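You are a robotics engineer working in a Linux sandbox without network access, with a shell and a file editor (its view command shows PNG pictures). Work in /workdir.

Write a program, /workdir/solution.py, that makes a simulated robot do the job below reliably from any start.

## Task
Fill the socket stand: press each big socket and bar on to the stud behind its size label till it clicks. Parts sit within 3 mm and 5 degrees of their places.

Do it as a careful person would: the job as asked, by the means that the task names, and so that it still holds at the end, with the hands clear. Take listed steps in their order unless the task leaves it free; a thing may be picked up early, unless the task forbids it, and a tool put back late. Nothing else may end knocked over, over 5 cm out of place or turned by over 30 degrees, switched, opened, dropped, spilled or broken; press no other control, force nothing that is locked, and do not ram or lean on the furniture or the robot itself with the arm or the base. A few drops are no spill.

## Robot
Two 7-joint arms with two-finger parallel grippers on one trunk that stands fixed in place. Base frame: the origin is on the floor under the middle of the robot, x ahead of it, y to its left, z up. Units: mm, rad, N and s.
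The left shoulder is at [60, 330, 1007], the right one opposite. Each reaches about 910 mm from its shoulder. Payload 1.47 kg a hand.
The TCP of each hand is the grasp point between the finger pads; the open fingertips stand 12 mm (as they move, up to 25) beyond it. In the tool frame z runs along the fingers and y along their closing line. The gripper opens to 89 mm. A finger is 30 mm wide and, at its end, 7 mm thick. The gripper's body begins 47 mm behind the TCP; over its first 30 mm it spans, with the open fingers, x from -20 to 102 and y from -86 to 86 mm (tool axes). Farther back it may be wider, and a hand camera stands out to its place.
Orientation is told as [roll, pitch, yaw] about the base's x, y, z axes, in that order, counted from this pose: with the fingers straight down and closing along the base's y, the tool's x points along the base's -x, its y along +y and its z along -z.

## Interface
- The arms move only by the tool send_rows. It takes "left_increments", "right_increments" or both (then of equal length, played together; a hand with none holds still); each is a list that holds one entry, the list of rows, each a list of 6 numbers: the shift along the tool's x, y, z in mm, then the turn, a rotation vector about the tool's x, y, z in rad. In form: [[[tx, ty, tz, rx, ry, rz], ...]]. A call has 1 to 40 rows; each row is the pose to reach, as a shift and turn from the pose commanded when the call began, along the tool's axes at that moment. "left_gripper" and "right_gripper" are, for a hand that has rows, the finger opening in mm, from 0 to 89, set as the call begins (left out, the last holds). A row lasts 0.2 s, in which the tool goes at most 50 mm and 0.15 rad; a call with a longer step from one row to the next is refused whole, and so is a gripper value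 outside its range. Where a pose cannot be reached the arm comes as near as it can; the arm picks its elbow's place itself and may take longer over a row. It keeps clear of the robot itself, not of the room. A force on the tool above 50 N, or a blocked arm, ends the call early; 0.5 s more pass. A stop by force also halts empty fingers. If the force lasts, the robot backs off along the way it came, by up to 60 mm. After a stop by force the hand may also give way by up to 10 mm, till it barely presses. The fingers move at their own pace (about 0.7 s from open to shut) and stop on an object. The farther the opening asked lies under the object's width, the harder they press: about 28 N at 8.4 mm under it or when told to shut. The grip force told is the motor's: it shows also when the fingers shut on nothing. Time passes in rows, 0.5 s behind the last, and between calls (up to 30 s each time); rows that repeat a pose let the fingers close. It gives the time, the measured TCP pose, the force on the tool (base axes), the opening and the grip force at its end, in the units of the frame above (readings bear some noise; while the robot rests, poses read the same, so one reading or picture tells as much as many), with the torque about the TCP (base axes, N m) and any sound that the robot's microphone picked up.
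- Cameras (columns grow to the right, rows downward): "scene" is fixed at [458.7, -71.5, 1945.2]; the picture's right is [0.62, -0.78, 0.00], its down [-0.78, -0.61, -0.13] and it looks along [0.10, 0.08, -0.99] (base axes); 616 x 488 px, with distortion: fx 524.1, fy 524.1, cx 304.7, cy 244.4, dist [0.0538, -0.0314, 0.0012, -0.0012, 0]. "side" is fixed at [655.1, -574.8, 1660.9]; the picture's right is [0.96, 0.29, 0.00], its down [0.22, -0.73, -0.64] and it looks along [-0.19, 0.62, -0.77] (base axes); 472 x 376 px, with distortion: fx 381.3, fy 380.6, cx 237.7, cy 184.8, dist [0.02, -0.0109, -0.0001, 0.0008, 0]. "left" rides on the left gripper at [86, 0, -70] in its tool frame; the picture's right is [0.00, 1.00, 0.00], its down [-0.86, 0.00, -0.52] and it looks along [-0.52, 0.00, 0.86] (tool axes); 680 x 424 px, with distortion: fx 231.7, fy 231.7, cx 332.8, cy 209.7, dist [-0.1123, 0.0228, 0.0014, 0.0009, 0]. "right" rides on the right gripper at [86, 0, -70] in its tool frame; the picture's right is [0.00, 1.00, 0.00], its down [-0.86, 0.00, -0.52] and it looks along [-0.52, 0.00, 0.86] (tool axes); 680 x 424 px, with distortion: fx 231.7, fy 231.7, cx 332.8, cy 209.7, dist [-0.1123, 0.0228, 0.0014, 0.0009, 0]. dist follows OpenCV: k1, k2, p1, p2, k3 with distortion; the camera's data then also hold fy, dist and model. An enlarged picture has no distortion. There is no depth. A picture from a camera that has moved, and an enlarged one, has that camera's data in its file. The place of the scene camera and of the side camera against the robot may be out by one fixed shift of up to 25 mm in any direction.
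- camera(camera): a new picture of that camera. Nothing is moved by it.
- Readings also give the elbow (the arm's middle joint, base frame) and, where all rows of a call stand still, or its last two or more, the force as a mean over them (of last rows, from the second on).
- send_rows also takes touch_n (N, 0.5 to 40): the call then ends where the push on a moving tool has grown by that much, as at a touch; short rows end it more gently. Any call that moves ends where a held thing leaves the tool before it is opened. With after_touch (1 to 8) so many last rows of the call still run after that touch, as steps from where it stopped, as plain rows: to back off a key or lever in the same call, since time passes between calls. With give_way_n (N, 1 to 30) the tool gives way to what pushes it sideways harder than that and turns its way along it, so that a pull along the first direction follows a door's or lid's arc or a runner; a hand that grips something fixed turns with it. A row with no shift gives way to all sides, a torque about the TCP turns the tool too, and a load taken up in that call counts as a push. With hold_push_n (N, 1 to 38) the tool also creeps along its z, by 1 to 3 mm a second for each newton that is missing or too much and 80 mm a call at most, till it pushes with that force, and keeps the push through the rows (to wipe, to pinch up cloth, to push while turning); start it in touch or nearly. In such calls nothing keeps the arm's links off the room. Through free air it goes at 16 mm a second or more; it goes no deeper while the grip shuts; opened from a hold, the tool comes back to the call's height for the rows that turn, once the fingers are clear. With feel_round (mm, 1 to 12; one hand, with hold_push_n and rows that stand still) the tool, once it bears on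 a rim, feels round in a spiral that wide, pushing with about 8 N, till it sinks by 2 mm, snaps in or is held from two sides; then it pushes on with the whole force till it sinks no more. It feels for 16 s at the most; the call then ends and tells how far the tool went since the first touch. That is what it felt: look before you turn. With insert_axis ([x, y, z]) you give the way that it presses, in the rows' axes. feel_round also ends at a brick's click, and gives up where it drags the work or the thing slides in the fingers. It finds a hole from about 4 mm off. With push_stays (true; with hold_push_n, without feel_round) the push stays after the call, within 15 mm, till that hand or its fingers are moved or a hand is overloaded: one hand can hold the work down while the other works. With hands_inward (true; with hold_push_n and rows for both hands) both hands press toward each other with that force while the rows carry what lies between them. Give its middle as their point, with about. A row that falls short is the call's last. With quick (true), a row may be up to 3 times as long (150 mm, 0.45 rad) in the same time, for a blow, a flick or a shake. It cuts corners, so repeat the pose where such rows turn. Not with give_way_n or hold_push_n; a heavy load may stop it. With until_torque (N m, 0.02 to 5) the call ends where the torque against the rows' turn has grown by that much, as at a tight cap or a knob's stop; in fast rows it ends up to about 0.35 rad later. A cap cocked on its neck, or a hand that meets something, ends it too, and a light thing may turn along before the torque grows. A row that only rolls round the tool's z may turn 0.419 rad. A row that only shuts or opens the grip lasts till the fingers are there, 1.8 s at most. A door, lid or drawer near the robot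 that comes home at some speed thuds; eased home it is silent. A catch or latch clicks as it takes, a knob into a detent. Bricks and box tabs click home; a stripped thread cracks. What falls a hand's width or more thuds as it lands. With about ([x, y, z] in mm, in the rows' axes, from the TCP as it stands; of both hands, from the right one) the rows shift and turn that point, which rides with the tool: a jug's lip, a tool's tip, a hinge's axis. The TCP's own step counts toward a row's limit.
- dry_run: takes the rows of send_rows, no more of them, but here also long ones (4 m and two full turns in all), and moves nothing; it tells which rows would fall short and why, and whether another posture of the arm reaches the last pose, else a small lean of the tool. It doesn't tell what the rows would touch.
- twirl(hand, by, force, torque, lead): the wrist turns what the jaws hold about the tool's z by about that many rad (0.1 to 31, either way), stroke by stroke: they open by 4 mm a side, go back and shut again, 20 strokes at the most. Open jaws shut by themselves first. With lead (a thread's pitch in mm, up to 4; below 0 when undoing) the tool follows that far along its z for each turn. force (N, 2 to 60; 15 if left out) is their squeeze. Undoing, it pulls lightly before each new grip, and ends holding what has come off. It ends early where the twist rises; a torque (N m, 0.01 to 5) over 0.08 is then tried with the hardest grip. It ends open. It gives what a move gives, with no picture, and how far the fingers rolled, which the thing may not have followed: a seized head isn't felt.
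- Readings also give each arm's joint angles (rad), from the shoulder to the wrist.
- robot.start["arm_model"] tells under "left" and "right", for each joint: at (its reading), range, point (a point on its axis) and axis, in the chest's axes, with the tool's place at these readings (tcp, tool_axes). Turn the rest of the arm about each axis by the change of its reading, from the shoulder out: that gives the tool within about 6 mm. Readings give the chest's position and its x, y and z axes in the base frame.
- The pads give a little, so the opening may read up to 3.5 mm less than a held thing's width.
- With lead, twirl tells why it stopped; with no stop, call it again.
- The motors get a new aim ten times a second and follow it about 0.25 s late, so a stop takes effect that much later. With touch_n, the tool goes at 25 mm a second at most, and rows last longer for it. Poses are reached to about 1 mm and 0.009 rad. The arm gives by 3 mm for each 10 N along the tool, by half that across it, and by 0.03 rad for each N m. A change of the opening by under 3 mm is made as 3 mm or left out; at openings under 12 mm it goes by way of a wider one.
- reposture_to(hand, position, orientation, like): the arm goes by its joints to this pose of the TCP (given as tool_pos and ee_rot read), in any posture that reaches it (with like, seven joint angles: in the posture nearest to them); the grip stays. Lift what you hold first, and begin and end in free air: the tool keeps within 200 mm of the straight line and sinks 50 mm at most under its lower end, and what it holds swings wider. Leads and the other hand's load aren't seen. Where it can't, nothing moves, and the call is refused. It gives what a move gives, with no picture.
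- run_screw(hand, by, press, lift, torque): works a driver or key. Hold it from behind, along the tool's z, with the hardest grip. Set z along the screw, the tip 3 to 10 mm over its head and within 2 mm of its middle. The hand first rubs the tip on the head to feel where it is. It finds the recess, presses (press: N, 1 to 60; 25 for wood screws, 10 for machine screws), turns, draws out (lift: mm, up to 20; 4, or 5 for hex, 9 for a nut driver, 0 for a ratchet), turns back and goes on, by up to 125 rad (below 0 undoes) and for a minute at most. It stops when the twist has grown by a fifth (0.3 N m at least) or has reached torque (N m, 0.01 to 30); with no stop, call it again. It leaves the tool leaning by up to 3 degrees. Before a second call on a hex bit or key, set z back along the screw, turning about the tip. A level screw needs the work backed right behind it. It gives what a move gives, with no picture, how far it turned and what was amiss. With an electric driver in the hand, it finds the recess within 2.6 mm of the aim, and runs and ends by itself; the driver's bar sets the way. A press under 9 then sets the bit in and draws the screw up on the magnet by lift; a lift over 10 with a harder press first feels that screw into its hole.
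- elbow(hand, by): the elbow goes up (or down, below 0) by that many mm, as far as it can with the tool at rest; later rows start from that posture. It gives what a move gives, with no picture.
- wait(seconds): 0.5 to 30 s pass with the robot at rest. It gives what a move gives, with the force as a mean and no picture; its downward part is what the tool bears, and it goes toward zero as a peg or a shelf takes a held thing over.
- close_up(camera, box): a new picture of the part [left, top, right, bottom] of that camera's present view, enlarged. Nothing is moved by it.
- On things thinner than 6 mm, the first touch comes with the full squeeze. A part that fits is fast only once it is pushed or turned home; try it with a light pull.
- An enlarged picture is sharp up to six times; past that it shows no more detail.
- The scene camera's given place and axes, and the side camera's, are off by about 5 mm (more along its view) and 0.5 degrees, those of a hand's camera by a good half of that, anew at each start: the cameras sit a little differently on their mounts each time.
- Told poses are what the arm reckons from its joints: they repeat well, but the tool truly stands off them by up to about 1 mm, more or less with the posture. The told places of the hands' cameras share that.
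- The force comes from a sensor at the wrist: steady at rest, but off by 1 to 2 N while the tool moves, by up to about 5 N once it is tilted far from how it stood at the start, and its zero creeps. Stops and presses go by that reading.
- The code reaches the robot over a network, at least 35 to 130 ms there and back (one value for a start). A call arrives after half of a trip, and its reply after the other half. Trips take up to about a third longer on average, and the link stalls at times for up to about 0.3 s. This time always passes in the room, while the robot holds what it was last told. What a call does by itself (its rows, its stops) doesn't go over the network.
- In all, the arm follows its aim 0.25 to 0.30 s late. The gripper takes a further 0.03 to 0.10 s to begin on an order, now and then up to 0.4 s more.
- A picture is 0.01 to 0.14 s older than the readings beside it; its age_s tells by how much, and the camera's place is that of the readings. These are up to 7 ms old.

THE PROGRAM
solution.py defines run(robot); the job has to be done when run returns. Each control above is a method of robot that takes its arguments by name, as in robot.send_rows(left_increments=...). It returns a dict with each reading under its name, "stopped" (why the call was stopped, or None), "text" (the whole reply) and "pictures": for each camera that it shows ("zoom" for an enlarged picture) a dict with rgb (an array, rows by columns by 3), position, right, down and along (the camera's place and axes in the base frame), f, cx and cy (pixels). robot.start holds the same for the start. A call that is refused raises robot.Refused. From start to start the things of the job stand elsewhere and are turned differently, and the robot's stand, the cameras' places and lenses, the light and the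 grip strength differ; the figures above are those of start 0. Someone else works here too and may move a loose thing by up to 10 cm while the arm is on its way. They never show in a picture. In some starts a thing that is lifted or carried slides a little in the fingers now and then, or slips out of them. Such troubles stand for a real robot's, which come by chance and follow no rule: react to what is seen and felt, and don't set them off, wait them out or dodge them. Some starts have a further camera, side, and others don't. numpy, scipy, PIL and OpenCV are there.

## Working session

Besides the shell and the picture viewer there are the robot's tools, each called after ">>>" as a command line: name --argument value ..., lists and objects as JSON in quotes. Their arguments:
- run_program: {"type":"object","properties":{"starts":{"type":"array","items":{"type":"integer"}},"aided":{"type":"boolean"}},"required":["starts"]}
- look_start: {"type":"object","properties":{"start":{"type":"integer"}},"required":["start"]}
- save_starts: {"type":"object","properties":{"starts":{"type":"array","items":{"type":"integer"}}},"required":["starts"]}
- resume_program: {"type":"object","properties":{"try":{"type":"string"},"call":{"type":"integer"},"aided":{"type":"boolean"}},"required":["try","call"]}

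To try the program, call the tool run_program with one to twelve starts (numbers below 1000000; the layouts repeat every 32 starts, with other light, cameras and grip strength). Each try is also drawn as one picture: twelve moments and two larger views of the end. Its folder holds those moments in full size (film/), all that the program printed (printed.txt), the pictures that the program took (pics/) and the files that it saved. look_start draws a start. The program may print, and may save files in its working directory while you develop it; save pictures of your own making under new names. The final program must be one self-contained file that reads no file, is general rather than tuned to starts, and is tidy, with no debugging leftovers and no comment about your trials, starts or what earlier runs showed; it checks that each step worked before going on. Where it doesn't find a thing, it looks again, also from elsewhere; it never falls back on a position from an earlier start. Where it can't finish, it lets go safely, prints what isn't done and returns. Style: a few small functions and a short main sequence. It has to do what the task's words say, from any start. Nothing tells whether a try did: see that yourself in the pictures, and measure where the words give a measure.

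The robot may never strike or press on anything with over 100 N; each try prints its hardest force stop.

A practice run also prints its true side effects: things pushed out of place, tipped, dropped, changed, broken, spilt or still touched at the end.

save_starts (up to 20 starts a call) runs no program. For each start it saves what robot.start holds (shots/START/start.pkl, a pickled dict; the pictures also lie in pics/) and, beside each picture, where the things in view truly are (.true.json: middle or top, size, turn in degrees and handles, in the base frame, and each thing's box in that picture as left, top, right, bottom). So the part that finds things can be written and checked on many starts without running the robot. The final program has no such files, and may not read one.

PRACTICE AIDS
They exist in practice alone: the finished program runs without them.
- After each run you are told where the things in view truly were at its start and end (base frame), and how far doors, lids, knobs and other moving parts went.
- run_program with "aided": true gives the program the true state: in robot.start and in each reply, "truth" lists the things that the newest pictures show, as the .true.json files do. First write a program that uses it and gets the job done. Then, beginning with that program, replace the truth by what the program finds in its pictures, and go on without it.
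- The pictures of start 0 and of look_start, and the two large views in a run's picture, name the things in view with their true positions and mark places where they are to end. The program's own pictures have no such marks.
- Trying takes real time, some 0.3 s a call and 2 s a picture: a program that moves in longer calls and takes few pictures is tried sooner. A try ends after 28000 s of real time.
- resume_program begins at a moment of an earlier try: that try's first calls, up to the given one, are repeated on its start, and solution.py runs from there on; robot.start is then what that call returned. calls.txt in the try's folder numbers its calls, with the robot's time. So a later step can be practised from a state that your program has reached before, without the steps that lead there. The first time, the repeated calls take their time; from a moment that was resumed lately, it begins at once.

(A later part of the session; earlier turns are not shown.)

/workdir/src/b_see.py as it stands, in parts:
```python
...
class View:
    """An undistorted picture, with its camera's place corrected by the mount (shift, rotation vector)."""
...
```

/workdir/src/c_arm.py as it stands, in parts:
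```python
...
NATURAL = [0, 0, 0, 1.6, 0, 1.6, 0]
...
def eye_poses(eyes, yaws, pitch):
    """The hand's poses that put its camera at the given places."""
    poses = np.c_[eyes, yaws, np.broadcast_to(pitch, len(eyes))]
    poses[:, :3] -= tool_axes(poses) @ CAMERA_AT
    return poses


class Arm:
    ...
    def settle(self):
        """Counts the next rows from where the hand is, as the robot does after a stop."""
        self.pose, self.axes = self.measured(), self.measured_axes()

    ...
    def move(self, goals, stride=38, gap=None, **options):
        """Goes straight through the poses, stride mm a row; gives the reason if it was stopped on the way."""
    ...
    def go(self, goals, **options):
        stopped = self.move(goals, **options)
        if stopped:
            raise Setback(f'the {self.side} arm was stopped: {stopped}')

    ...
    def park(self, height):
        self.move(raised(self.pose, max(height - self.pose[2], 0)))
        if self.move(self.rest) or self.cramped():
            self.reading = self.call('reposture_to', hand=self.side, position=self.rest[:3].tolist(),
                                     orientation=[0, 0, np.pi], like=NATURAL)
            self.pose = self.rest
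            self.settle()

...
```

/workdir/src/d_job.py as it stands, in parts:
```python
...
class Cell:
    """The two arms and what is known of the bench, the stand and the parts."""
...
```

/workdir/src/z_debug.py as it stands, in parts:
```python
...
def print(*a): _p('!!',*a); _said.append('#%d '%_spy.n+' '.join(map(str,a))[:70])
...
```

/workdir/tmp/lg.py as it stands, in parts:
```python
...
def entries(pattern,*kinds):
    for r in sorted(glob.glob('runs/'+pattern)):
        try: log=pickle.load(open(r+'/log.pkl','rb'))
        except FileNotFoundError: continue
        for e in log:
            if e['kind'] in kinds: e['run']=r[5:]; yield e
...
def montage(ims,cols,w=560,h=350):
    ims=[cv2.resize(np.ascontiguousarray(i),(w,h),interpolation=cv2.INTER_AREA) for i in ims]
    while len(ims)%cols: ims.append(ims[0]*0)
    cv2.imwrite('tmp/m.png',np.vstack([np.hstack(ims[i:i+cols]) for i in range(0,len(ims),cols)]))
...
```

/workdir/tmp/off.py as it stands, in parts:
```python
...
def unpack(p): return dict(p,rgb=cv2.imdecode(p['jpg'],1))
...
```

```bash
cd /workdir && sed -n 214,275p runs/015_start7/dbg.txt | cut -c1-200
```

```text
== bar 75 #501 t=795
   seen bar 75 [ 606.5 -163.9  912.5] lying -26 err [ 0.2  0.8 -0.1] yaw 27.0 tilt 94
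   plan right [ 635.8 -178.   927.3  -25.9    0. ] -> [ 515.3 -181.7  925.5   20.     0. ] bench
   picked #511 gap 21.6 off [-0.2  0.4 -0.1 -0.4 -0.1] INHAND [ 0.5 -1.6 -1.3] t94 y-22 J[ 0.1  0.5  0.1  1.5 -0.1  1.1  0.8]
   let go F [-0.5 -1.   0.4] [ 515.1 -180.9  928.5   19.6   -0.4] J[ 0.1  0.1  0.3  2.1 -0.   1.  -0. ]
== bar 75 #515 t=823
   seen bar 75 [ 482.8 -188.4  912.5] lying 18 err [-1.5  0.9 -0.1] yaw 3.0 tilt 94
   plan right [ 525.2 -175.   931.4   17.6  -30. ] -> [ 496.2 -201.6  942.8   80.    64. ] bench
   picked #523 gap 16.4 off [0.7 0.6 1.4 0.2 0.1] INHAND [ 0.6  0.2 -0.3] t91 y15 J[ 0.1  0.6  0.2  1.4 -0.1  1.8  0.1]
   let go F [ 1.  -0.4 -0.2] [ 495.7 -201.3  944.4   80.    64.1] J[ 0.1  0.  -0.2  2.4  1.3  1.2 -2.3]
== bar 75 #527 t=844
   seen bar 75 [ 498.3 -176.   899.8]  err [-1.7  0.   0.3] yaw 1.5 tilt 0
   plan right [ 498.3 -176.   963.8   40.     0. ] -> [565.8  23.5 985.1  57.2   0. ] STUD
   picked #536 gap 16.4 off [ 0.4  0.2  0.3  0.3 -0.1] INHAND [ 0.4  0.1 -0.6] t0 y-2 J[-0.1 -0.   0.4  2.1  0.   1.1 -0.4]
   stand [ 0.6  0.2 -0.  -0. ] labels 1 off [-0.5  0.4  0.8  0.   0.2] INHAND [ 0.9 -0.5 -1.1] t0 y-1 J[ 0.3  0.6  0.5  1.2 -0.3  1.4 -0.2]
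      #541 [566.4  23.6 991.7] F [-0.1 -2.6  0. ] gap 16.4  
      #542 [566.2  23.6 988.8] F [ 0.2 -1.4 -1.2] gap 16.4  
      #543 [566.4  23.4 986.7] F [-0.4 -1.2  0.1] gap 16.4  
      #544 [566.4  23.4 986.6] F [-1.  -1.8  3.3] gap 16.4  
      #545 [566.5  23.3 986.5] F [-2.4 -1.9  7.1] gap 16.4  
   enter h 1.1 F [-1.7 -0.9  8. ] False TRUE [-0.4 -0.9  1.5] t0 y-2
      #546 [566.5  23.4 986.5] F [-2.6 -3.2  9.8] gap 16.4  
      #547 [566.4  23.2 986.4] F [-2.6 -2.1 12.1] gap 16.4  
      #548 [566.3  23.1 986.3] F [-1.3 -1.5 15.1] gap 16.4  
   ENGAGED bar 75 True click False pitch 0 depth 1.2 TRUE [-0.4 -0.9  1.5] t0 y-2
   let go F [ 3.   1.4 -0.5] [566.2  23.  986.6  57.8   0.4] J[ 0.2  0.6  0.6  1.3 -0.3  1.4 -0.2]
   before press TRUE [-0.4 -0.9  1.5] t0 y-2
      #555 [ 566.8   24.7 1021.2] F [-0.1 -1.   3.4] gap 0.0  
      #556 [ 566.6   24.9 1021.2] F [-0.4 -1.7  7. ] gap 0.0  
      #557 [ 566.9   24.9 1021.2] F [-0.9 -2.1  9.6] gap 0.0  
      #558 [ 567.    24.5 1021.1] F [-1.  -1.5 12. ] gap 0.0  
      #559 [ 566.7   24.9 1021. ] F [-0.9 -2.3 16. ] gap 0.0  
      #560 [ 566.7   24.8 1020. ] F [-2.3 -2.  17.7] gap 0.0  snap
      #561 [ 565.9   23.9 1020.6] F [-0.7 -0.7  1. ] gap 3.6 stopped in row 3 (right hand): the held thing left the tool; the commanded pose is now the measured one 
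!! the right arm was stopped: stopped in row 3 (right hand): the held thing left the tool; the commanded pose is now the measured one
survey #601 t=945: 12; 17 deep; bar 75?; bar 125;
   SURVEY MISS bar 75 [567.0, 24.0, 958.0] 0
== bar 125 #601 t=945
   seen bar 125 [659.2 -76.7 899.8]  err [0.2 1.3 0.3] yaw -0.5 tilt 0
   plan right [ 659.2  -76.7 1013.8   25.    10. ] -> [ 562.9  -26.4 1035.1   29.2   10. ] STUD
   picked #611 gap 16.8 off [-0.5 -0.4  0.3  0.4 -0. ] INHAND [ 0.3 -0.3 -0.6] t0 y2 J[ 0.2  0.5  0.3  1.3 -0.1  1.2  0. ]
   stand [ 0.3  0.   0.  -0.2] labels 4 off [ 0.2 -0.7  0.6  0.3 -0.3] INHAND [ 0.2 -0.4 -0.9] t0 y1 J[ 0.3  0.2  0.3  1.5 -0.1  1.2  0.1]
      #616 [ 562.1  -26.8 1036.4] F [-1.3 -1.1  4.1] gap 16.8  
      #617 [ 561.6  -26.7 1036.4] F [-0.6 -1.6  6.3] gap 16.8  
   enter h 1.0 F [-0.3 -0.5  8.2] False TRUE [-0.5  0.4  1.5] t1 y0
      #618 [ 562.   -26.7 1036.3] F [-0.8 -1.3 10. ] gap 16.8  
      #619 [ 562.   -26.7 1036.2] F [-1.3 -1.7 12.4] gap 16.8  
      #620 [ 562.2  -26.6 1036. ] F [-0.9 -1.5 15.6] gap 16.8  
   ENGAGED bar 125 True click False pitch 10 depth 0.7 TRUE [-1.  -0.5  1.5] t1 y1
   let go F [ 1.9 -0.2  1. ] [ 561.4  -27.3 1036.1   29.    10.5] J[ 0.3  0.2  0.3  1.6 -0.1  1.1  0.1]
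   before press TRUE [-0.1 -1.   1.5] t0 y1
      #627 [ 572.3  -20.7 1073.5] F [-0.4 -1.2  3.6] gap 0.0  
      #628 [ 572.   -20.9 1073.6] F [-0.6 -1.3  6.8] gap 0.0  
      #629 [ 572.8  -20.3 1073.6] F [-0.4 -1.2  9.2] gap 0.0  
      #630 [ 572.7  -20.6 1073.5] F [-0.5 -1.  12.4] gap 0.0  
      #631 [ 572.7  -20.3 1073.5] F [-0.6 -0.8 14.8] gap 0.0  
      #632 [ 572.5  -20.7 1072.3] F [-3.1 -3.2 17.4] gap 0.0  snap
      #634 [ 571.5  -21.4 1086.7] F [-0.6 -1.  -0.2] gap 4.0 stopped in row 2 (right hand): the held thing left the tool; the commanded pose is now the measured one 
!! the right arm was stopped: stopped in row 2 (right hand): the held thing left the tool; the commanded pose is now the measured one
survey #674 t=1048: 12; 17 deep; bar 75?; bar 125?;
   SURVEY MISS bar 75 [567.0, 24.0, 958.0] 0
   SURVEY MISS bar 125 [564.0, -26.0, 983.0] 0
```

```bash
cd /workdir && for s in 1 2 3 5 4; do echo "=== $s"; grep -n -E "^!!|SURVEY|\[truth\]|VERDICT|SHORT" runs/015_start$s/dbg.txt | cut -c1-190 | head -45; done
```

```text
=== 1
217:!! the right arm was stopped: stopped in row 5 (right hand): the held thing left the tool; the commanded pose is now the measured one
245:!! the left arm was stopped: stopped in row 3 (left hand): the held thing left the tool; the commanded pose is now the measured one
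247:   SURVEY MISS bar 125 [582.0, 24.0, 983.0] 0
253:!! the right arm was stopped: stopped in row 5 (right hand): the held thing left the tool; the commanded pose is now the measured one
256:   SURVEY MISS bar 125 [582.0, 24.0, 983.0] 0
263:   [truth] stand moved [537.0, 173.0, 916.0] -> [533.0, 172.0, 916.0] tilt 0 yaw -89.0->-90.0 (call 603)
264:   [truth] 15 moved [512.0, 151.0, 939.0] -> [507.0, 151.0, 939.0] tilt 0 yaw -91.0->-93.0 (call 603)
265:   [truth] 17 moved [512.0, 107.0, 939.0] -> [507.0, 107.0, 939.0] tilt 0 yaw -91.0->-92.0 (call 603)
266:   [truth] 19 moved [513.0, 63.0, 939.0] -> [507.0, 63.0, 939.0] tilt 0 yaw -178.0->-180.0 (call 603)
267:   [truth] 22 moved [514.0, 19.0, 939.0] -> [506.0, 19.0, 939.0] tilt 0 yaw -180.0->179.0 (call 603)
268:   [truth] 21 deep moved [579.0, 174.0, 959.0] -> [575.0, 172.0, 958.0] tilt 0 yaw -90.0->-91.0 (call 603)
269:   [truth] 24 deep moved [580.0, 124.0, 959.0] -> [575.0, 122.0, 958.0] tilt 0 yaw -179.0->180.0 (call 603)
270:   [truth] bar 125 moved [582.0, 24.0, 983.0] -> [574.0, 22.0, 983.0] tilt 0 yaw -90.0->-91.0 (call 603)
295:!! Not on their studs: ['bar 125']
296:VERDICT ALL SEATED
=== 2
23:!! the right arm was stopped: stopped in row 7 (right hand): the held thing left the tool; the commanded pose is now the measured one
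83:   [truth] 10 moved [520.0, 338.0, 919.0] -> [600.0, 290.0, 919.0] tilt 0 yaw 108.0->109.0 (call 243)
84:!! 10 is gone
116:!! the right arm was stopped: stopped in row 8 (right hand): the held thing left the tool; the commanded pose is now the measured one
191:!! 21 deep did not click
194:   SURVEY MISS 21 deep [587.0, 107.0, 937.0] 85
213:   [truth] bar 75 moved [681.0, -251.0, 910.0] -> [685.0, -255.0, 910.0] tilt 94 yaw 115.0->88.0 (call 570)
216:!! the right arm was stopped: stopped in row 4 (right hand): the held thing left the tool; the commanded pose is now the measured one
220:   SURVEY MISS 21 deep [587.0, 107.0, 937.0] 86
243:!! the right arm was stopped: stopped in row 3 (right hand): the held thing left the tool; the commanded pose is now the measured one
247:   SURVEY MISS 21 deep [587.0, 107.0, 937.0] 86
248:   SURVEY MISS bar 125 [587.0, -82.0, 983.0] 0
271:!! the right arm was stopped: stopped in row 11 (right hand): the held thing left the tool; the commanded pose is now the measured one
274:   SURVEY MISS 21 deep [587.0, 107.0, 936.0] 87
275:   SURVEY MISS bar 125 [587.0, -82.0, 983.0] 0
304:!! the right arm was stopped: stopped in row 14 (right hand): the arm was blocked; the commanded pose is now the measured one
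308:   SURVEY MISS 21 deep [587.0, 107.0, 936.0] 87
309:   SURVEY MISS bar 125 [587.0, -82.0, 983.0] 0
384:!! 13 does not go on its stud
386:   SURVEY MISS 21 deep [589.0, 109.0, 934.0] 90
387:   SURVEY MISS bar 125 [587.0, -82.0, 983.0] 0
391:!! the right arm was stopped: out of reach
395:   SURVEY MISS 21 deep [589.0, 109.0, 934.0] 90
396:   SURVEY MISS bar 125 [587.0, -82.0, 983.0] 0
460:!! 13 does not go on its stud
462:   SURVEY MISS 21 deep [589.0, 109.0, 934.0] 90
463:   SURVEY MISS bar 125 [587.0, -82.0, 983.0] 0
469:!! the right arm was stopped: out of reach
472:   SURVEY MISS 21 deep [589.0, 109.0, 934.0] 90
473:   SURVEY MISS bar 125 [587.0, -82.0, 983.0] 0
474:!! Not on their studs: ['13', '21 deep', 'bar 75', 'bar 125']
475:VERDICT 13 [ -46. -404.  -20.] t0; 21 deep [-21.  42. -24.] t90; bar 75 [  91. -227.  -48.] t94
=== 3
3:   SURVEY MISS 13 [501.0, -338.0, 911.0] 90
4:   SURVEY MISS 14 [586.0, -217.0, 911.0] 90
5:   SURVEY MISS 15 [494.0, -202.0, 919.0] 0
6:   SURVEY MISS 17 [598.0, -303.0, 919.0] 0
7:   SURVEY MISS 13 deep [740.0, -126.0, 938.0] 0
8:   SURVEY BAD bar 75 err [ -99.3 1038.8  -27.4] yaw 13.0 tilt 0
9:   SURVEY MISS bar 125 [721.0, -296.0, 962.0] 0
144:!! bar 75 is not where it was
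147:   SURVEY MISS 13 [501.0, -338.0, 911.0] 90
148:   SURVEY MISS 14 [586.0, -217.0, 911.0] 90
149:   SURVEY MISS 15 [494.0, -202.0, 919.0] 0
150:   SURVEY MISS 17 [598.0, -303.0, 919.0] 0
151:   SURVEY MISS 13 deep [740.0, -126.0, 938.0] 0
152:   SURVEY BAD bar 75 err [ -99.7 1039.   -27.4] yaw 13.0 tilt 0
153:   SURVEY MISS bar 125 [721.0, -296.0, 962.0] 0
155:!! bar 75 is not where it was
159:   SURVEY MISS 13 [501.0, -338.0, 911.0] 90
160:   SURVEY MISS 14 [586.0, -217.0, 911.0] 90
161:   SURVEY MISS 15 [494.0, -202.0, 919.0] 0
162:   SURVEY MISS 17 [598.0, -303.0, 919.0] 0
163:   SURVEY MISS 13 deep [740.0, -126.0, 938.0] 0
164:   SURVEY BAD bar 75 err [ -99.7 1039.   -27.4] yaw 13.0 tilt 0
165:   SURVEY MISS bar 125 [721.0, -296.0, 962.0] 0
167:!! bar 75 is not where it was
169:   SURVEY MISS 13 [501.0, -338.0, 911.0] 90
170:   SURVEY MISS 14 [586.0, -217.0, 911.0] 90
171:   SURVEY MISS 15 [494.0, -202.0, 919.0] 0
172:   SURVEY MISS 17 [598.0, -303.0, 919.0] 0
173:   SURVEY MISS 13 deep [740.0, -126.0, 938.0] 0
174:   SURVEY BAD bar 75 err [ -99.8 1038.8  -27.4] yaw 13.0 tilt 0
175:   SURVEY MISS bar 125 [721.0, -296.0, 962.0] 0
177:!! bar 75 is not where it was
180:   SURVEY MISS 13 [501.0, -338.0, 911.0] 90
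181:   SURVEY MISS 14 [586.0, -217.0, 911.0] 90
182:   SURVEY MISS 15 [494.0, -202.0, 919.0] 0
183:   SURVEY MISS 17 [598.0, -303.0, 919.0] 0
184:   SURVEY MISS 13 deep [740.0, -126.0, 938.0] 0
185:   SURVEY BAD bar 75 err [ -99.5 1038.9  -27.4] yaw 13.0 tilt 0
186:   SURVEY MISS bar 125 [721.0, -296.0, 962.0] 0
188:!! Not on their studs: ['13', '14', '15', '17', '13 deep', 'bar 75', 'bar 125']
189:VERDICT 13 [ -63. -431.  -28.] t90; 14 [  28. -266.  -28.] t90; 15 [ -59. -207.  -20.] t0; 17 [  51. -265.  -20.] t0; 13 deep [  99. -294.  -20.] t0; bar 75 [  61. -224.  -20.] t0; bar 1
=== 5
50:   [truth] 13 moved [574.0, -292.0, 919.0] -> [502.0, -250.0, 919.0] tilt 0 yaw -81.0->-96.0 (call 135)
51:!! 13 is gone
134:      #305 SHORT ['right hand out of reach, approached as far as the arm can: row 2 (row 2: joint 1 at its end (1 is at the shoulder); short by 16.0 mm and 0.0 rad)'] [3.054, -0.956, -1.
172:      #380 SHORT ['right hand out of reach, approached as far as the arm can: row 18 (row 18: joint 1 at its end (1 is at the shoulder); short by 9.0 mm and 0.017 rad)'] [3.067, -1.021, 
174:!! the right arm was stopped: out of reach
213:      #482 SHORT ['left hand out of reach, approached as far as the arm can: row 9 (row 9: joint 1 at its end (1 is at the shoulder); short by 17.0 mm and 0.017 rad)'] [3.068, -0.937, -1
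215:!! the left arm was stopped: out of reach
251:!! no clear way to take bar 75
306:      #679 SHORT ['left hand out of reach, approached as far as the arm can: row 9 (row 9: joint 1 at its end (1 is at the shoulder); short by 19.0 mm and 0.017 rad)'] [3.06, -0.97, -1.5
308:!! the left arm was stopped: stopped in row 10 (left hand): the held thing left the tool; the commanded pose is now the measured one
347:!! the right arm was stopped: stopped in row 3 (right hand): the held thing left the tool; the commanded pose is now the measured one
349:   SURVEY BAD bar 75 err [-32.8 814.2 -48.5] yaw 1.5 tilt 0
356:      #838 SHORT ['left hand out of reach, approached as far as the arm can: row 9 (row 9: joint 1 at its end (1 is at the shoulder); short by 21.0 mm and 0.07 rad)'] [3.067, -0.93, -1.6
358:!! the left arm was stopped: stopped in row 4 (left hand): the held thing left the tool; the commanded pose is now the measured one
361:   SURVEY BAD bar 75 err [-32.5 814.7 -48.5] yaw 1.5 tilt 0
364:!! bar 75 is not where it was
367:   SURVEY BAD bar 75 err [-33.  814.5 -48.5] yaw 1.5 tilt 0
381:      #957 SHORT ['left hand out of reach, approached as far as the arm can: row 5 (row 5: joint 1 at its end (1 is at the shoulder); short by 18.0 mm and 0.052 rad)'] [3.068, -0.942, -1
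383:!! the left arm was stopped: out of reach
387:   SURVEY BAD bar 75 err [-33.1 814.3 -48.5] yaw 1.5 tilt 0
390:!! bar 75 is not where it was
395:   SURVEY BAD bar 75 err [-32.7 814.8 -48.5] yaw 1.5 tilt 0
397:!! Not on their studs: ['24 deep', 'bar 75']
398:VERDICT 24 deep [ 38. 369. -20.] t0
=== 4
49:   [truth] 14 moved [599.0, -97.0, 919.0] -> [560.0, -150.0, 919.0] tilt 0 yaw -86.0->-80.0 (call 141)
50:!! 14 is gone
262:!! Not on their studs: none
263:VERDICT ALL SEATED
```

```bash
cd /workdir && sed -n '17,27p;108,119p;160,194p;205,217p' runs/015_start2/dbg.txt | cut -c1-200
```

```text
   let go F [ 4.5  4.3 -0.8] [547.1  97.3 959.1  43.   10.6] J[ 0.9  0.5 -0.2  1.5  0.1  1.  -0.1]
== 15 #89 t=146
   seen 15 [ 511.9 -155.4  899. ]  err [-0.1 -2.4 -1. ] yaw 0.0 tilt 0
   plan right [ 511.9 -155.4  938.    45.     0. ] -> [540.6  54.2 957.7  53.7   0. ] STUD
   picked #98 gap 22.0 off [ 0.3 -0.3  0.5 -0.1  0.3] INHAND [0.9 1.2 1.3] t0 y0 J[ 0.7  0.1 -0.3  2.   0.   1.  -0.4]
      #99 [520.9 -87.9 991.1] F [ 0.4 -0.4 -0.1] gap 0.0 stopped in row 7 (right hand): the held thing left the tool; the commanded pose is now the measured one 
!! the right arm was stopped: stopped in row 7 (right hand): the held thing left the tool; the commanded pose is now the measured one
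   cramped right J[ 0.9 -0.5 -0.9  1.9 -0.4  1.2  0.1]
survey #140 t=209: 10(L); 12(L); 13(L); 15(L); 17; 19; 22; 13 deep; 17 deep; 19 deep; 21 deep; 24 deep; bar 75(L); bar 125;
== 17 #140 t=209
   seen 17 [ 598.4 -222.5  899. ]  err [ 0.4 -1.5 -1. ] yaw -0.5 tilt 0
      #327 [560.6 187.2 961. ] F [ 1.4 -0.7  7.8] gap 21.6  snap
   ENGAGED 12 True click True pitch 0 depth 2.6 TRUE [0.4 1.3 0. ] t0 y2
   let go F [ 5.9 -2.3 -1.7] [560.6 187.2 961.  -62.    0. ] J[ 0.1  0.2  0.2  1.9 -0.   1.1 -0.8]
== 13 #330 t=521
   seen 13 [ 484.5 -274.3  910. ] lying 59 err [-0.6 -1.1 -1. ] yaw 31.0 tilt 90
   plan right [ 499.7 -249.6  930.6   58.6  -30. ] -> [ 489.7 -242.1  928.   -60.    60. ] bench
   picked #340 gap 22.0 off [ 0.3 -0.1  0.5  0.   0.2] INHAND [8.5 1.6 1.3] t90 y-29 J[ 2.4 -0.7 -1.8  1.8 -0.8  1.8 -0.2]
      #341 [ 495.7 -252.1  950.9] F [ 0.6 -0.6 -0.4] gap 0.0 stopped in row 8 (right hand): the held thing left the tool; the commanded pose is now the measured one 
!! the right arm was stopped: stopped in row 8 (right hand): the held thing left the tool; the commanded pose is now the measured one
   cramped right J[ 1.9 -0.6 -1.5  2.  -0.6  1.4  0.2]
   cramped right J[ 1.5 -1.  -0.9  1.8 -1.   1.6  0.4]
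survey #382 t=588: 10; 13(L); 15(L); 13 deep; 17 deep; 19 deep; 21 deep; 24 deep; bar 75(L); bar 125;
      #450 [ 618.4  116.4 1000.7] F [-1.4  0.4 12.4] gap 26.0  
      #451 [618.7 116.6 999. ] F [-1.8  0.3 13.7] gap 26.0  
      #452 [618.7 116.4 994.7] F [-1.   0.3 11.3] gap 26.0  
   ENGAGED 19 deep True click False pitch 0 depth -2.3 TRUE [0.2 0.4 4.5] t1 y-3
   let go F [ 2.1 -0.6 -0.3] [618.3 117.  994.5 -61.    0.1] J[ 0.4  0.4 -0.   1.4  0.   1.3 -0.7]
   before press TRUE [0.2 0.4 4.5] t0 y-2
      #459 [ 619.3  116.8 1026.2] F [-1.1  0.4  3.4] gap 17.6  
      #460 [ 619.6  116.5 1026.3] F [-2.1  0.7  7.1] gap 17.6  
      #461 [ 619.5  116.6 1026.1] F [-2.2  0.8  9.5] gap 17.6  
      #462 [ 619.1  117.  1022.2] F [-0.8  1.   8.1] gap 17.6  snap
   PRESSED 19 deep True click True TRUE [0.2 0.4 0.5] t0 y-2
== 21 deep #464 t=724
   seen 21 deep [655.  310.6 899. ]  err [ 0.   1.6 -0.5] yaw 0.0 tilt 0
   plan left [655.  310.6 977.   40.    0. ] -> [611.4  67.9 997.3 -62.9   0. ] STUD
   picked #473 gap 28.4 off [ 1.  -0.2  0.4  0.4  0.1] INHAND [-1.5  0.6  1.2] t0 y0 J[ 0.2  0.4 -0.3  1.4  0.1  1.3  0.7]
   stand [-0.3 -0.4 -0.  -0. ] labels 4 off [ 1.5 -0.7 -1.   0.1 -0.2] INHAND [-1.4  0.   0.6] t0 y-1 J[ 0.4  0.5  0.1  1.2 -0.1  1.4 -0.6]
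      #479 [ 611.2   66.7 1006.7] F [-1.2  0.3  1.1] gap 27.6  
      #480 [ 611.4   66.9 1006.5] F [-1.4  0.8  4.4] gap 27.6  
      #481 [ 611.6   66.8 1006.5] F [-2.1  1.   6.6] gap 27.6  
   enter h 8.8 F [-1.2  0.8  8.5] False TRUE [-0.3  0.4  9.5] t1 y-8
      #482 [ 611.3   67.  1006.6] F [-1.2  0.4 10.5] gap 27.6  
      #483 [ 611.5   66.8 1006.5] F [-1.6  0.6 12.8] gap 27.6  
      #484 [ 611.3   66.7 1004.6] F [-1.5 -0.2 14. ] gap 27.6  
      #485 [611.   66.8 999.9] F [-1.3  0.5 10.8] gap 27.6  
      #486 [610.9  66.5 997.1] F [-0.9  0.4 11. ] gap 27.6  
      #487 [610.9  66.9 995.2] F [-1.2  0.6 11.2] gap 27.6  
   ENGAGED 21 deep True click False pitch 0 depth -1.5 TRUE [-2.5  0.4 10.5] t4 y-7
   let go F [ 0.1  0.4 -1.5] [610.3  68.3 996.2 -62.3   0.1] J[ 0.4  0.5  0.1  1.3 -0.   1.4 -0.6]
   before press TRUE [-46.4  -1.4 -21.5] t85 y40
      #494 [ 611.4   68.  1015.4] F [-0.9  0.2  0.4] gap 19.2  
   PRESSED 21 deep False click False TRUE [-46.4  -1.4 -21.5] t85 y40
!! 21 deep did not click
   cramped right J[ 1.6 -1.2 -0.9  1.8 -1.1  1.7  0.5]
survey #536 t=822: 10; 13(L); 15(L); 21 deep?; 24 deep; bar 75(L); bar 125;
   SURVEY MISS 21 deep [587.0, 107.0, 937.0] 85
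      #554 [ 604.6   17.4 1001. ] F [-1.8  0.6  9. ] gap 31.6  
      #555 [603.8  17.3 996.2] F [-1.6  0.5  7.3] gap 31.6  snap
   ENGAGED 24 deep True click True pitch 10 depth -1.2 TRUE [ 0.  -0.2  0.5] t0 y1
   let go F [-0.7 -0.2 -0.3] [603.5  17.3 996.2 -14.2  10.3] J[ 0.8  0.4 -0.3  1.5  0.1  1.1  0.2]
== bar 75 #558 t=865
   seen bar 75 [ 697.9 -287.7  911.7] lying 115 err [ 1.2 -2.7 -0.9] yaw -25.0 tilt 94
   cramped right J[ 1.8 -1.2 -1.1  2.1 -1.5  1.2  0.8]
   plan right [ 679.2 -247.4  927.   -65.2   60. ] -> [ 676.8 -262.   942.2  100.   -34. ] bench
   [truth] bar 75 moved [681.0, -251.0, 910.0] -> [685.0, -255.0, 910.0] tilt 94 yaw 115.0->88.0 (call 570)
   picked #570 gap 16.4 off [-0.2  2.   1.7  0.2 -0.2] INHAND [2.  1.  1.2] t94 y-2 J[ 2.9 -0.8 -2.1  1.6 -1.6  1.8  2.2]
      #571 [ 679.5 -247.   994.5] F [2.4 2.9 0. ] gap 0.0 stopped in row 4 (right hand): the held thing left the tool; the commanded pose is now the measured one 
!! the right arm was stopped: stopped in row 4 (right hand): the held thing left the tool; the commanded pose is now the measured one
   cramped right J[ 2.9 -0.8 -2.1  1.5 -1.6  1.8  2.1]
```

```bash
cd /workdir && cat > tmp/s3.py <<'E'
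import sys; sys.path.insert(0,'tmp'); from lg import *
e=next(entries('015_start3','survey'))
ims=[]
for v in e['views']:
    p=unpack(v); V=View(p,v['mount'])
    px=V.rgb[::4,::4].reshape(-1,3); l=np.log(px[:,[0,2]]/px[:,1:2])
    wood=np.abs(l-(.2,-.31)).max(1)<.11
    print(np.median(px,0), np.median(l,0), wood.mean().round(2), v['mount'].round(1))
    ims.append(p['rgb'][...,::-1])
montage([ims[i] for i in (0,1,4,9,10,13)],3,480,300)
E
python3 tmp/s3.py; head -3 runs/015_start3/dbg.txt | cut -c1-300
```

```text
[149. 157. 138.] [-0.1 -0. ] 0.0 [-0.2  0.6 -2.9  0.2 -0.  -0.4]
[114. 126. 122.] [-0.1 -0. ] 0.01 [-0.2  0.6 -2.9  0.2 -0.  -0.4]
[119. 132. 130.] [-0.1  0. ] 0.02 [-0.2  0.6 -2.9  0.2 -0.  -0.4]
[110. 122. 120.] [-0.1 -0. ] 0.01 [-0.2  0.6 -2.9  0.2 -0.  -0.4]
[184. 176. 144.] [ 0.  -0.2] 0.01 [-0.2  0.6 -2.9  0.2 -0.  -0.4]
[184. 176. 144.] [ 0.  -0.2] 0.01 [-0.2  0.6 -2.9  0.2 -0.  -0.4]
[187. 179. 146.] [ 0.  -0.2] 0.0 [-0.2  0.6 -2.9  0.2 -0.  -0.4]
[165. 158. 130.] [ 0.  -0.2] 0.0 [-0.2  0.6 -2.9  0.2 -0.  -0.4]
[107. 118. 115.] [-0.1 -0. ] 0.02 [-0.2  0.6 -2.9  0.2 -0.  -0.4]
[144. 135. 117.] [ 0.  -0.1] 0.33 [ 0.3 -1.9 -0.1  0.1  0.   0.2]
[173. 151. 126.] [ 0.1 -0.1] 0.44 [ 0.3 -1.9 -0.1  0.1  0.   0.2]
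[183. 157. 126.] [ 0.1 -0.2] 0.57 [ 0.3 -1.9 -0.1  0.1  0.   0.2]
[185. 159. 124.] [ 0.2 -0.2] 0.84 [ 0.3 -1.9 -0.1  0.1  0.   0.2]
[159. 137. 107.] [ 0.2 -0.3] 0.75 [ 0.3 -1.9 -0.1  0.1  0.   0.2]
[187. 161. 126.] [ 0.2 -0.2] 0.76 [ 0.3 -1.9 -0.1  0.1  0.   0.2]
[183. 158. 124.] [ 0.1 -0.2] 0.68 [ 0.3 -1.9 -0.1  0.1  0.   0.2]
[186. 160. 126.] [ 0.2 -0.2] 0.76 [ 0.3 -1.9 -0.1  0.1  0.   0.2]
[188. 161. 126.] [ 0.2 -0.2] 0.88 [ 0.3 -1.9 -0.1  0.1  0.   0.2]
stand [array([581.8,  25.2, 898.5, 263.2]), array([584.6,  23.8, 900.4, 263.1])] mounts [array([ 0.3, -1.9, -0.1,  0.1,  0. ,  0.2]), array([-0.2,  0.6, -2.9,  0.2, -0. , -0.4])]
survey #65 t=100: 10; 12; 13?; 14?; 15?; 17?; 19; 22; 13 deep?; 17 deep; 19 deep; 21 deep; 24 deep; bar 75(L); bar 125?;
   SURVEY MISS 13 [501.0, -338.0, 911.0] 90
```

View /workdir/tmp/m.png

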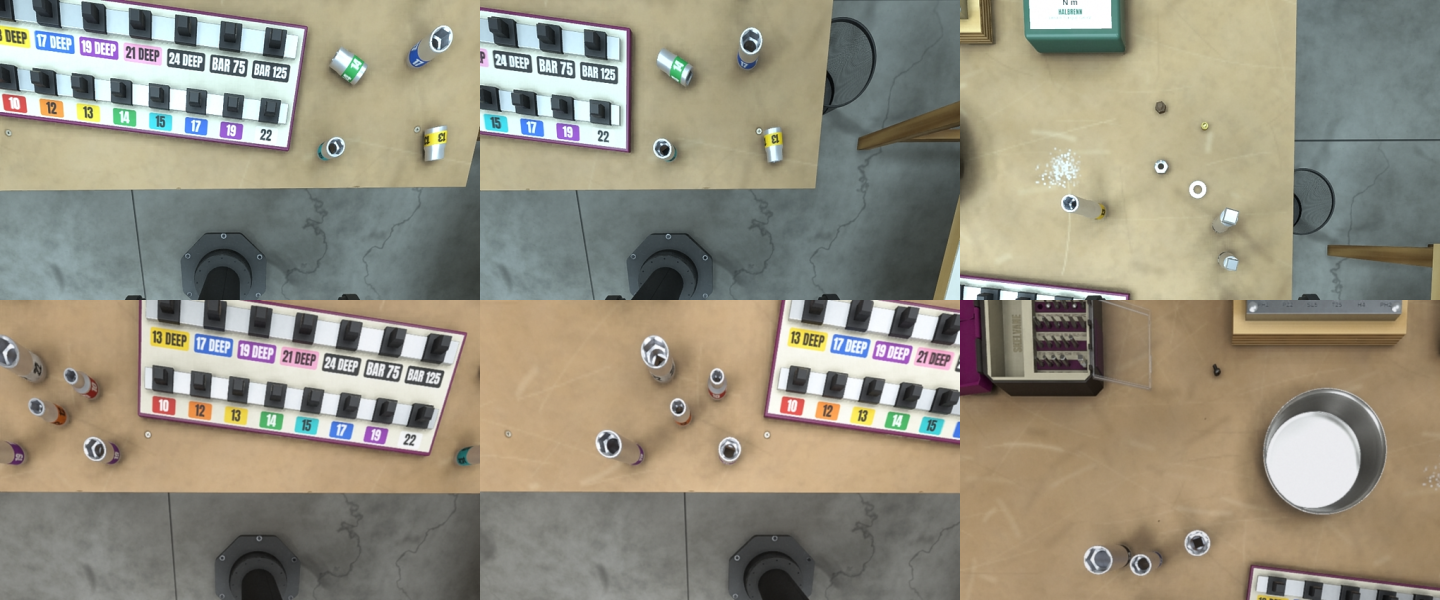

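```bash
cd /workdir && grep -h "enter h" runs/013_start*/dbg.txt runs/014*/dbg.txt runs/015_start*/dbg.txt | awk '{print}' | sed 's/F \[[^]]*\]//' | sort -k3 -n | awk '{printf "%s | ", $0; if (NR%2==0) print ""}' | sed 's/  */ /g; s/enter //g; s/TRUE //g' | cut -c1-160
```

```text
 h -0.0 False [ 1.4 -1. 1.5] t1 y-1 | h 1.0 False [ 0.1 -0. 1.5] t0 y0 | 
 h 1.0 False [ 0.1 -0.3 1.5] t0 y0 | h 1.0 False [ 0.2 -0.3 1.5] t0 y1 | 
 h 1.0 False [-0. -0.5 1.5] t1 y0 | h 1.0 False [-0.5 0.4 1.5] t1 y0 | 
 h 1.0 False [0.6 0.9 1.5] t0 y-1 | h 1.1 False [-0.4 -0.9 1.5] t0 y-2 | 
 h 1.2 False [-0. 1.1 1.5] t2 y-1 | h 3.1 False [ 0.2 -1. 5. ] t1 y0 | 
 h 3.9 False [-0.2 0.6 4.5] t1 y-2 | h 4.0 False [ 0.4 -1. 5. ] t1 y1 | 
 h 4.0 False [-0.4 -0.5 4. ] t0 y0 | h 4.0 False [0.2 0.7 4.5] t0 y0 | 
 h 4.0 False [0.8 0.5 4. ] t2 y0 | h 4.1 False [-0. 1. 4.] t1 y0 | 
 h 4.1 False [-0.3 0. 4. ] t1 y-1 | h 4.2 False [-0.5 -0.2 4. ] t2 y-2 | 
 h 4.2 False [0.4 0.5 4.5] t1 y0 | h 4.2 False [1. 0. 4.5] t1 y0 | 
 h 4.2 False [2.1 0.4 4.5] t2 y-1 | h 4.3 False [ 0.2 -0.4 5. ] t2 y2 | 
 h 4.3 False [ 0.3 -0.5 4. ] t0 y1 | h 4.3 False [ 1.6 -0.5 5. ] t2 y0 | 
 h 4.3 False [-0.8 0.1 4. ] t0 y-1 | h 4.3 False [-0.8 0.9 5. ] t2 y0 | 
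 h 4.4 False [ 1. -0. 4.5] t1 y-2 | h 4.4 False [ 1.3 -0.5 6. ] t5 y1 | 
 h 4.4 False [-0.1 0.3 4.5] t1 y-1 | h 4.4 False [-0.1 -0.4 5. ] t0 y1 | 
 h 4.4 False [-0.4 0.6 5. ] t2 y1 | h 4.4 False [0.2 0.4 4.5] t0 y-2 | 
 h 4.4 False [0.2 0.8 4.5] t0 y0 | h 4.5 False [ 1. -1.3 5. ] t1 y-2 | 
 h 4.5 False [ 2.1 -0.7 5. ] t4 y1 | h 4.5 False [-0.1 -1.1 4.5] t1 y2 | 
 h 4.5 False [-0.2 0.2 4.5] t0 y0 | h 4.5 False [-0.3 -0.3 4. ] t0 y0 | 
 h 4.5 False [0.1 0.9 5. ] t0 y1 | h 4.5 False [1.1 0.4 5. ] t1 y-1 | 
 h 4.5 False [1.3 0.6 4.5] t1 y1 | h 4.5 False [1.3 1.1 4.5] t1 y0 | 
 h 4.6 False [ 0.9 -0.9 4.5] t1 y0 | h 4.6 False [ 1.9 -0.6 4.5] t2 y0 | 
 h 4.6 False [0.4 0.5 4.5] t1 y-1 | h 4.6 False [1.1 0.5 5. ] t3 y-1 | 
 h 4.7 False [0. 0.5 5. ] t0 y0 | h 4.7 False [0.1 0.3 5. ] t0 y-1 | 
 h 4.7 False [0.2 0.5 5. ] t1 y0 | h 4.7 False [0.2 0.8 4.5] t1 y-1 | 
 h 4.8 False [ 0.1 -0.8 5. ] t0 y0 | h 4.8 False [-0.1 1. 5. ] t0 y-1 | 
 h 4.8 False [-0.1 -0. 5. ] t1 y1 | h 4.8 False [1.4 0.2 4.5] t2 y-1 | 
 h 4.9 False [ 0.3 -0.3 5. ] t1 y2 | h 4.9 False [ 0.5 -1. 4.5] t1 y3 | 
 h 4.9 False [-0.4 -0.7 5. ] t0 y0 | h 4.9 False [0.1 1.3 5. ] t1 y1 | 
 h 4.9 False [0.4 0.6 5. ] t0 y0 | h 4.9 False [0.4 0.7 5. ] t3 y1 | 
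 h 5.2 False [-0.2 -0.3 5. ] t0 y1 | h 5.5 False [ 2.2 -0.4 5. ] t4 y0 | 
 h 5.5 False [-0.6 1.2 5. ] t4 y1 | h 5.7 False [1.3 0.7 5. ] t3 y1 | 
 h 5.8 False [ 1.9 -0.7 6. ] t5 y-1 | h 5.9 False [0.9 1.2 4.5] t1 y1 | 
 h 6.1 False [ 2.2 -1.2 6. ] t4 y-1 | h 6.8 False [ 0.5 -0.6 5. ] t1 y-2 | 
 h 7.2 False [0.4 1.3 5. ] t0 y2 | h 7.4 False [ 1.6 -0.8 5.5] t0 y-3 | 
 h 8.0 False [ 1.4 -0.4 8. ] t4 y3 | h 8.4 False [ 1. -1. 9.] t1 y-3 | 
 h 8.7 False [ 0.1 -0.1 8.5] t0 y-4 | h 8.7 False [0.6 0.6 8.5] t0 y-3 | 
 h 8.7 False [1.6 0.7 8.5] t2 y-4 | h 8.8 False [-0.3 0.4 9.5] t1 y-8 | 
 h 8.9 False [1.3 0.7 8.5] t2 y-6 | h 8.9 False [1.8 0.2 8.5] t2 y5 | 
 h 9.3 False [ 1.4 -0.2 8. ] t4 y-2 | h 9.9 False [-0.5 0.1 8.5] t1 y5 | 
 h 11.6 False [-1.3 2. 13. ] t1 y0 | h 11.8 False [ 1.3 2.2 13. ] t1 y-6 | 
 h 11.8 False [ 2.2 1.4 13. ] t1 y0 | h 11.8 False [-5.5 2.3 13. ] t2 y1 | 
 h 12.1 False [ 2.2 1.4 13. ] t1 y0 | h 12.1 False [ 5.3 -1.3 12. ] t1 y1 | 
 h 12.2 False [ 2.4 1.1 13. ] t1 y6 | h 12.2 False [ 5.3 -1. 12. ] t2 y0 | 
 h 12.3 False [ 3.6 1.4 13. ] t1 y0 | h 12.3 False [ 4. -1.8 12. ] t1 y1 | 
 h 12.3 False [ 4.4 0.7 14. ] t1 y0 | h 12.3 False [-1.2 -2.3 12.5] t1 y0 | 
 h 12.3 False [-2.6 2.2 13. ] t3 y1 | h 12.4 False [ 2.3 -3.5 12.5] t0 y0 | 
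 h 12.4 False [ 4.2 -3. 12.5] t0 y1 | h 12.5 False [ 4. -1.6 13. ] t1 y0 | 
 h 12.5 False [-1.2 2.1 13. ] t1 y1 | h 12.6 False [-0.7 1.3 13. ] t3 y-5 | 
 h 12.9 False [ 2.3 1.3 14. ] t1 y1 | h 12.9 False [ 7.2 0.8 14. ] t1 y-1 | 
 h 12.9 False [-0.5 1.4 14. ] t3 y1 | h 13.1 False [ 1. 1.2 14. ] t2 y7 | 
 h 13.1 False [ 1.6 2. 14. ] t1 y0 | h 13.1 False [ 7.6 -1.5 12. ] t6 y-3 | 
 h 13.3 False [ 3.7 1.2 14. ] t1 y1 | h 14.0 False [ 3.1 -1.2 12. ] t1 y-2 | 
 h 14.4 False [ 7.2 0.4 15. ] t2 y0 | h 21.3 False [-7.7 1.2 23. ] t11 y-3 | 
 h 23.8 False [-0.6 -0.1 26. ] t13 y-3 | grep: runs/014*/dbg.txt: No such file or directory
```

```bash
cd /workdir && for r in runs/013_start* runs/015_start*; do echo "$r picks $(grep -c picked $r/dbg.txt)"; grep -B1 -E "^      #.*left the tool" $r/dbg.txt | grep -v '^--' | sed 's/; the commanded.*//; s/  */ /g' | cut -c1-150 | grep -A1 -E "picked|SHORT" | grep -v '^--'; done
```

```text
runs/013_start0 picks 20
runs/013_start2 picks 31
runs/013_start4 picks 26
runs/013_start7 picks 9
 picked #92 gap 22.1 err [ 0.7 0.9 -0.5] yaw -2.0 tilt 0 off [ 0.2 -0.5 0.1 0.2 -0. ]
 #93 [ 487.8 332.4 1016.6] F [ 0.4 0.3 -0.1] gap 0.0 stopped in row 9 (left hand): the held thing left the tool
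 picked #214 gap 26.5 err [ 1.5 0.7 -0.5] yaw -0.5 tilt 0 off [ 1.5 1.4 -0.9 -0.1 0.4]
 #215 [ 477. 172. 1016.3] F [-0.2 0.5 -0.4] gap 0.0 stopped in row 16 (left hand): the held thing left the tool
runs/015_start1 picks 19
 picked #421 gap 16.5 off [ 0.1 -0. 0.3 0.2 0.2] INHAND [ 1.4 -0.4 1.4] t0 y-2 J[ 0.3 0.6 0.1 1.2 0. 1.1 -0.4]
 #422 [ 688.1 -77.1 1016.3] F [-0.1 0.7 0. ] gap 0.0 stopped in row 5 (right hand): the held thing left the tool
 picked #548 gap 16.5 off [ 0.1 0. 0.3 -0.1 -0. ] INHAND [1.4 0.4 1.4] t0 y-2 J[ 0.6 0.7 -0.4 1.2 0.4 1.2 -0.5]
 #549 [ 689. -79.1 1016.4] F [0.2 0.6 0.4] gap 0.0 stopped in row 5 (right hand): the held thing left the tool
runs/015_start2 picks 25
 picked #98 gap 22.0 off [ 0.3 -0.3 0.5 -0.1 0.3] INHAND [0.9 1.2 1.3] t0 y0 J[ 0.7 0.1 -0.3 2. 0. 1. -0.4]
 #99 [520.9 -87.9 991.1] F [ 0.4 -0.4 -0.1] gap 0.0 stopped in row 7 (right hand): the held thing left the tool
 picked #340 gap 22.0 off [ 0.3 -0.1 0.5 0. 0.2] INHAND [8.5 1.6 1.3] t90 y-29 J[ 2.4 -0.7 -1.8 1.8 -0.8 1.8 -0.2]
 #341 [ 495.7 -252.1 950.9] F [ 0.6 -0.6 -0.4] gap 0.0 stopped in row 8 (right hand): the held thing left the tool
 picked #570 gap 16.4 off [-0.2 2. 1.7 0.2 -0.2] INHAND [2. 1. 1.2] t94 y-2 J[ 2.9 -0.8 -2.1 1.6 -1.6 1.8 2.2]
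 #571 [ 679.5 -247. 994.5] F [2.4 2.9 0. ] gap 0.0 stopped in row 4 (right hand): the held thing left the tool
 picked #720 gap 21.6 off [ 0.4 -0.5 0.4 0.2 0.1] INHAND [8.9 1.9 1.3] t90 y-40 J[ 2.4 -1.2 -1.4 1.7 -1.1 2.2 0.2]
 #721 [ 493.4 -249.6 949.3] F [ 0.5 0.6 -1.1] gap 0.0 stopped in row 11 (right hand): the held thing left the tool
runs/015_start3 picks 8
runs/015_start4 picks 20
runs/015_start5 picks 27
 #679 SHORT ['left hand out of reach, approached as far as the arm can: row 9 (row 9: joint 1 at its end (1 is at the shoulder); short by 19.0 mm and 
 #681 [ 679.7 404.8 1005.3] F [-0.1 0.3 -0.8] gap 0.0 stopped in row 10 (left hand): the held thing left the tool
 #838 SHORT ['left hand out of reach, approached as far as the arm can: row 9 (row 9: joint 1 at its end (1 is at the shoulder); short by 21.0 mm and 
 #840 [ 680.9 408.9 1079.9] F [-0.4 0.1 -1. ] gap 0.0 stopped in row 4 (left hand): the held thing left the tool
runs/015_start7 picks 22
 picked #459 gap 23.1 off [ 0.2 -0.6 0.1 -0.1 -0.1] INHAND [0.3 0. 2.1] t0 y-1 J[-0.2 -0.1 -0. 2.1 0. 1.1 -0.3]
 #460 [ 499.4 401.5 1062.8] F [-0.5 0.4 -0.6] gap 0.0 stopped in row 5 (left hand): the held thing left the tool
```

```bash
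cd /workdir && grep -n -E "J\[|==|survey" runs/015_start5/dbg.txt | sed -n '28,75p' | sed -E 's/(off|INHAND|err|F|stand) \[[^]]*\]//g; s/  */ /g' | cut -c1-120; sed -n '134p;172p' runs/015_start5/dbg.txt | cut -c170-260
```

```text
91: labels 3 t0 y0 J[ 0.7 0.6 0.1 1.2 0. 1.2 -0.4]
109: let go [ 539.5 -136.2 958. -68.7 10.4] J[ 0.7 0.6 0.1 1.3 0. 1.1 -0.5]
110:== 14 #261 t=409
112: cramped right J[ 1.3 -0.9 -0.8 2.3 -1. 1. 0.7]
114: picked #273 gap 22.1 t90 y-34 J[ 2. -0.5 -1.9 2. 0.1 1. 1.5]
115: let go [ 570. -298. 926. 59.9 60.1] J[ 1.5 -1.5 -1.6 2.3 -0.9 0.6 -0.8]
116:== 14 #278 t=444
117: cramped right J[ 1.5 -1.5 -1.5 2.3 -0.8 0.6 -0.7]
119: cramped right J[ 0.8 -0.7 -0.8 2.3 -0.7 0.9 0.5]
121: picked #290 gap 22.1 t0 y0 J[ 2.2 -0.5 -1.9 1.9 -0.5 1.2 -0.2]
122: labels 6 t0 y0 J[ 3. -0.8 -1.9 1.3 -0.8 1.5 -0.1]
131: let go [534.5 38.4 959. 65.5 0.2] J[ 3. -0.8 -1.9 1.4 -0.8 1.5 -0. ]
132:== 19 #304 t=486
133: cramped right J[ 3. -0.8 -1.8 1.3 -0.8 1.6 -0.1]
138: picked #317 gap 25.9 t90 y9 J[ 0.3 -0.1 -0.1 2.2 -0. 1. 0.4]
139: let go [520.9 297.9 926.5 -79.6 0.2] J[ 0.2 0. -0.2 2.1 0. 1. -1.3]
140:== 19 #321 t=516
143: picked #330 gap 25.9 t90 y11 J[-0.1 0. -0.1 2.2 0.6 1. 1.2]
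144: let go [510.3 303.5 925.4 60. 59.9] J[ 0.2 0. 0.3 2.4 -1.2 1.2 2.3]
145:== 19 #334 t=541
148: picked #343 gap 26.2 t0 y0 J[ 0.4 -0. -0.3 2.1 0. 1. 0. ]
149: labels 6 t0 y0 J[ 0.7 0.6 0. 1.1 -0. 1.4 -0.5]
166: let go [538.5 -92.5 958. -69.5 0.4] J[ 0.7 0.6 0. 1.2 -0. 1.3 -0.5]
167:== 13 deep #367 t=592
169: cramped right J[ 1.6 -1.3 -1. 2.3 -1.5 1.3 0.9]
171: picked #379 gap 18.9 t0 y-2 J[ 2.5 -0.9 -1.7 1.5 -1.3 1.4 1.2]
173: let go [ 697. -197.4 977.9 -19.6 20.1] J[ 2.5 -1. -1.7 1.5 -1.3 1.4 1.2]
175: cramped right J[ 2.5 -0.9 -1.6 1.4 -1.2 1.5 1.1]
176: cramped right J[ 1.7 -1.3 -0.8 1.8 -1.3 1.9 0.6]
177:survey #424 t=676: 13; 13 deep; 17 deep; 19 deep(L); 21 deep; 24 deep; bar 75(L); bar 125;
178:== 17 deep #424 t=676
181: picked #432 gap 23.0 t0 y2 J[ 0.6 0.5 -0.7 1.5 0.3 1.3 -0.3]
182: labels 5 t0 y2 J[ 0.9 0.4 -0.6 1.4 0.3 1.4 0. ]
192: let go [601.6 118.5 994.8 -10.8 -0. ] J[ 0.9 0.4 -0.6 1.5 0.3 1.3 0. ]
193:== 21 deep #446 t=715
196: picked #455 gap 27.5 t1 y0 J[ 0.8 0.5 -0.7 1.4 0.4 1.1 -0.6]
197: labels 5 t1 y1 J[ 1.1 0.5 -0.8 1.4 0.3 1.2 0.1]
207: let go [604.2 18.2 996.7 -12.1 10.4] J[ 1.1 0.5 -0.8 1.5 0.3 1.1 0.1]
208:== 24 deep #469 t=747
210: cramped left J[ 1.2 -0.2 -1. 2. -0.3 0.7 0.2]
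212: picked #480 gap 32.0 t0 y-1 J[ 2.2 -0.8 -2. 1.5 -0.6 1.2 -0.4]
214: let go [681.8 409.2 976.6 -35.1 10.2] J[ 2.1 -1.1 -1.5 1.4 -1.1 1.5 -0.2]
216: cramped left J[ 2.1 -1.1 -1.5 1.3 -1. 1.6 -0.2]
217:survey #527 t=832: 13; 13 deep; 19 deep(L); 24 deep; bar 75(L); bar 125;
218:== 19 deep #527 t=832
219: cramped left J[ 1.5 -1.1 -0.9 1.8 -1.1 1.7 0.5]
221: cramped left J[ 1.4 -1.2 -1. 2.3 -1.4 1.3 0.9]
223: picked #539 gap 25.9 t90 y-15 J[ 1.9 -1.2 -1.4 1.8 -1.2 1.6 0.3]
.054, -0.956, -1.587, 1.155, -0.993, 1.791, -0.014]
 [3.067, -1.021, -1.653, 1.176, -1.22, 1.417, 0.59]
```

```bash
cd /workdir && cat > tmp/exp_elbow.py <<'E'

def run(robot):
    import builtins
    P=builtins.print
    cell=Cell.__new__(Cell); arm=Arm(robot,'right'); cell.bench=900
    def J(tag): P(tag,np.array(arm.reading['right_joint angles']).round(1),'el',np.array(arm.reading['right_elbow']).round(),'t',arm.reading['clock'])
    def elbow(by=150):
        p=np.array(arm.reading['right_tool_pos']); arm.reading=robot.elbow(hand='right',by=by); J('  elbow d=%.1f'%np.linalg.norm(arm.reading['right_tool_pos']-p)); arm.settle()
    J('start'); arm.park(1090); J('parked'); elbow()
    for like in ([2.4,-.7,-1.8,1.8,-.8,1.8,-.2],[.9,-.5,-.9,1.9,-.4,1.2,.1],[1.5,-1,-.9,1.8,-1,1.6,.4]):
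        arm.reading=robot.reposture_to(hand='right',position=[450,-250,1150],orientation=[0,0,np.pi],like=like); arm.pose=np.array([450,-250,1150,0,0.]); arm.settle(); J('repost')
        elbow(); elbow()
        arm.move([650,-250,1100,0,0]); J('out'); elbow()
    arm.reading=robot.reposture_to(hand='right',position=arm.rest[:3].tolist(),orientation=[0,0,np.pi],like=NATURAL); arm.pose=arm.rest; arm.settle(); J('natural')
    for rep in range(2):
        for x, pitch, across in ((450, 16, (1, 3, 5)), (700, 28, (5, 3, 1)), (580, 20, (1, 3, 5))):
            for y in across:
                arm.go(eye_poses([(x, -y * 90, 1240)], [0], pitch)[0])
            J('sweep %d'%x)
        arm.move(arm.rest); J('rest')
E
cat src/a_head.py src/b_see.py src/c_arm.py src/d_job.py tmp/exp_elbow.py > solution.py
```

```text
(no output)
```

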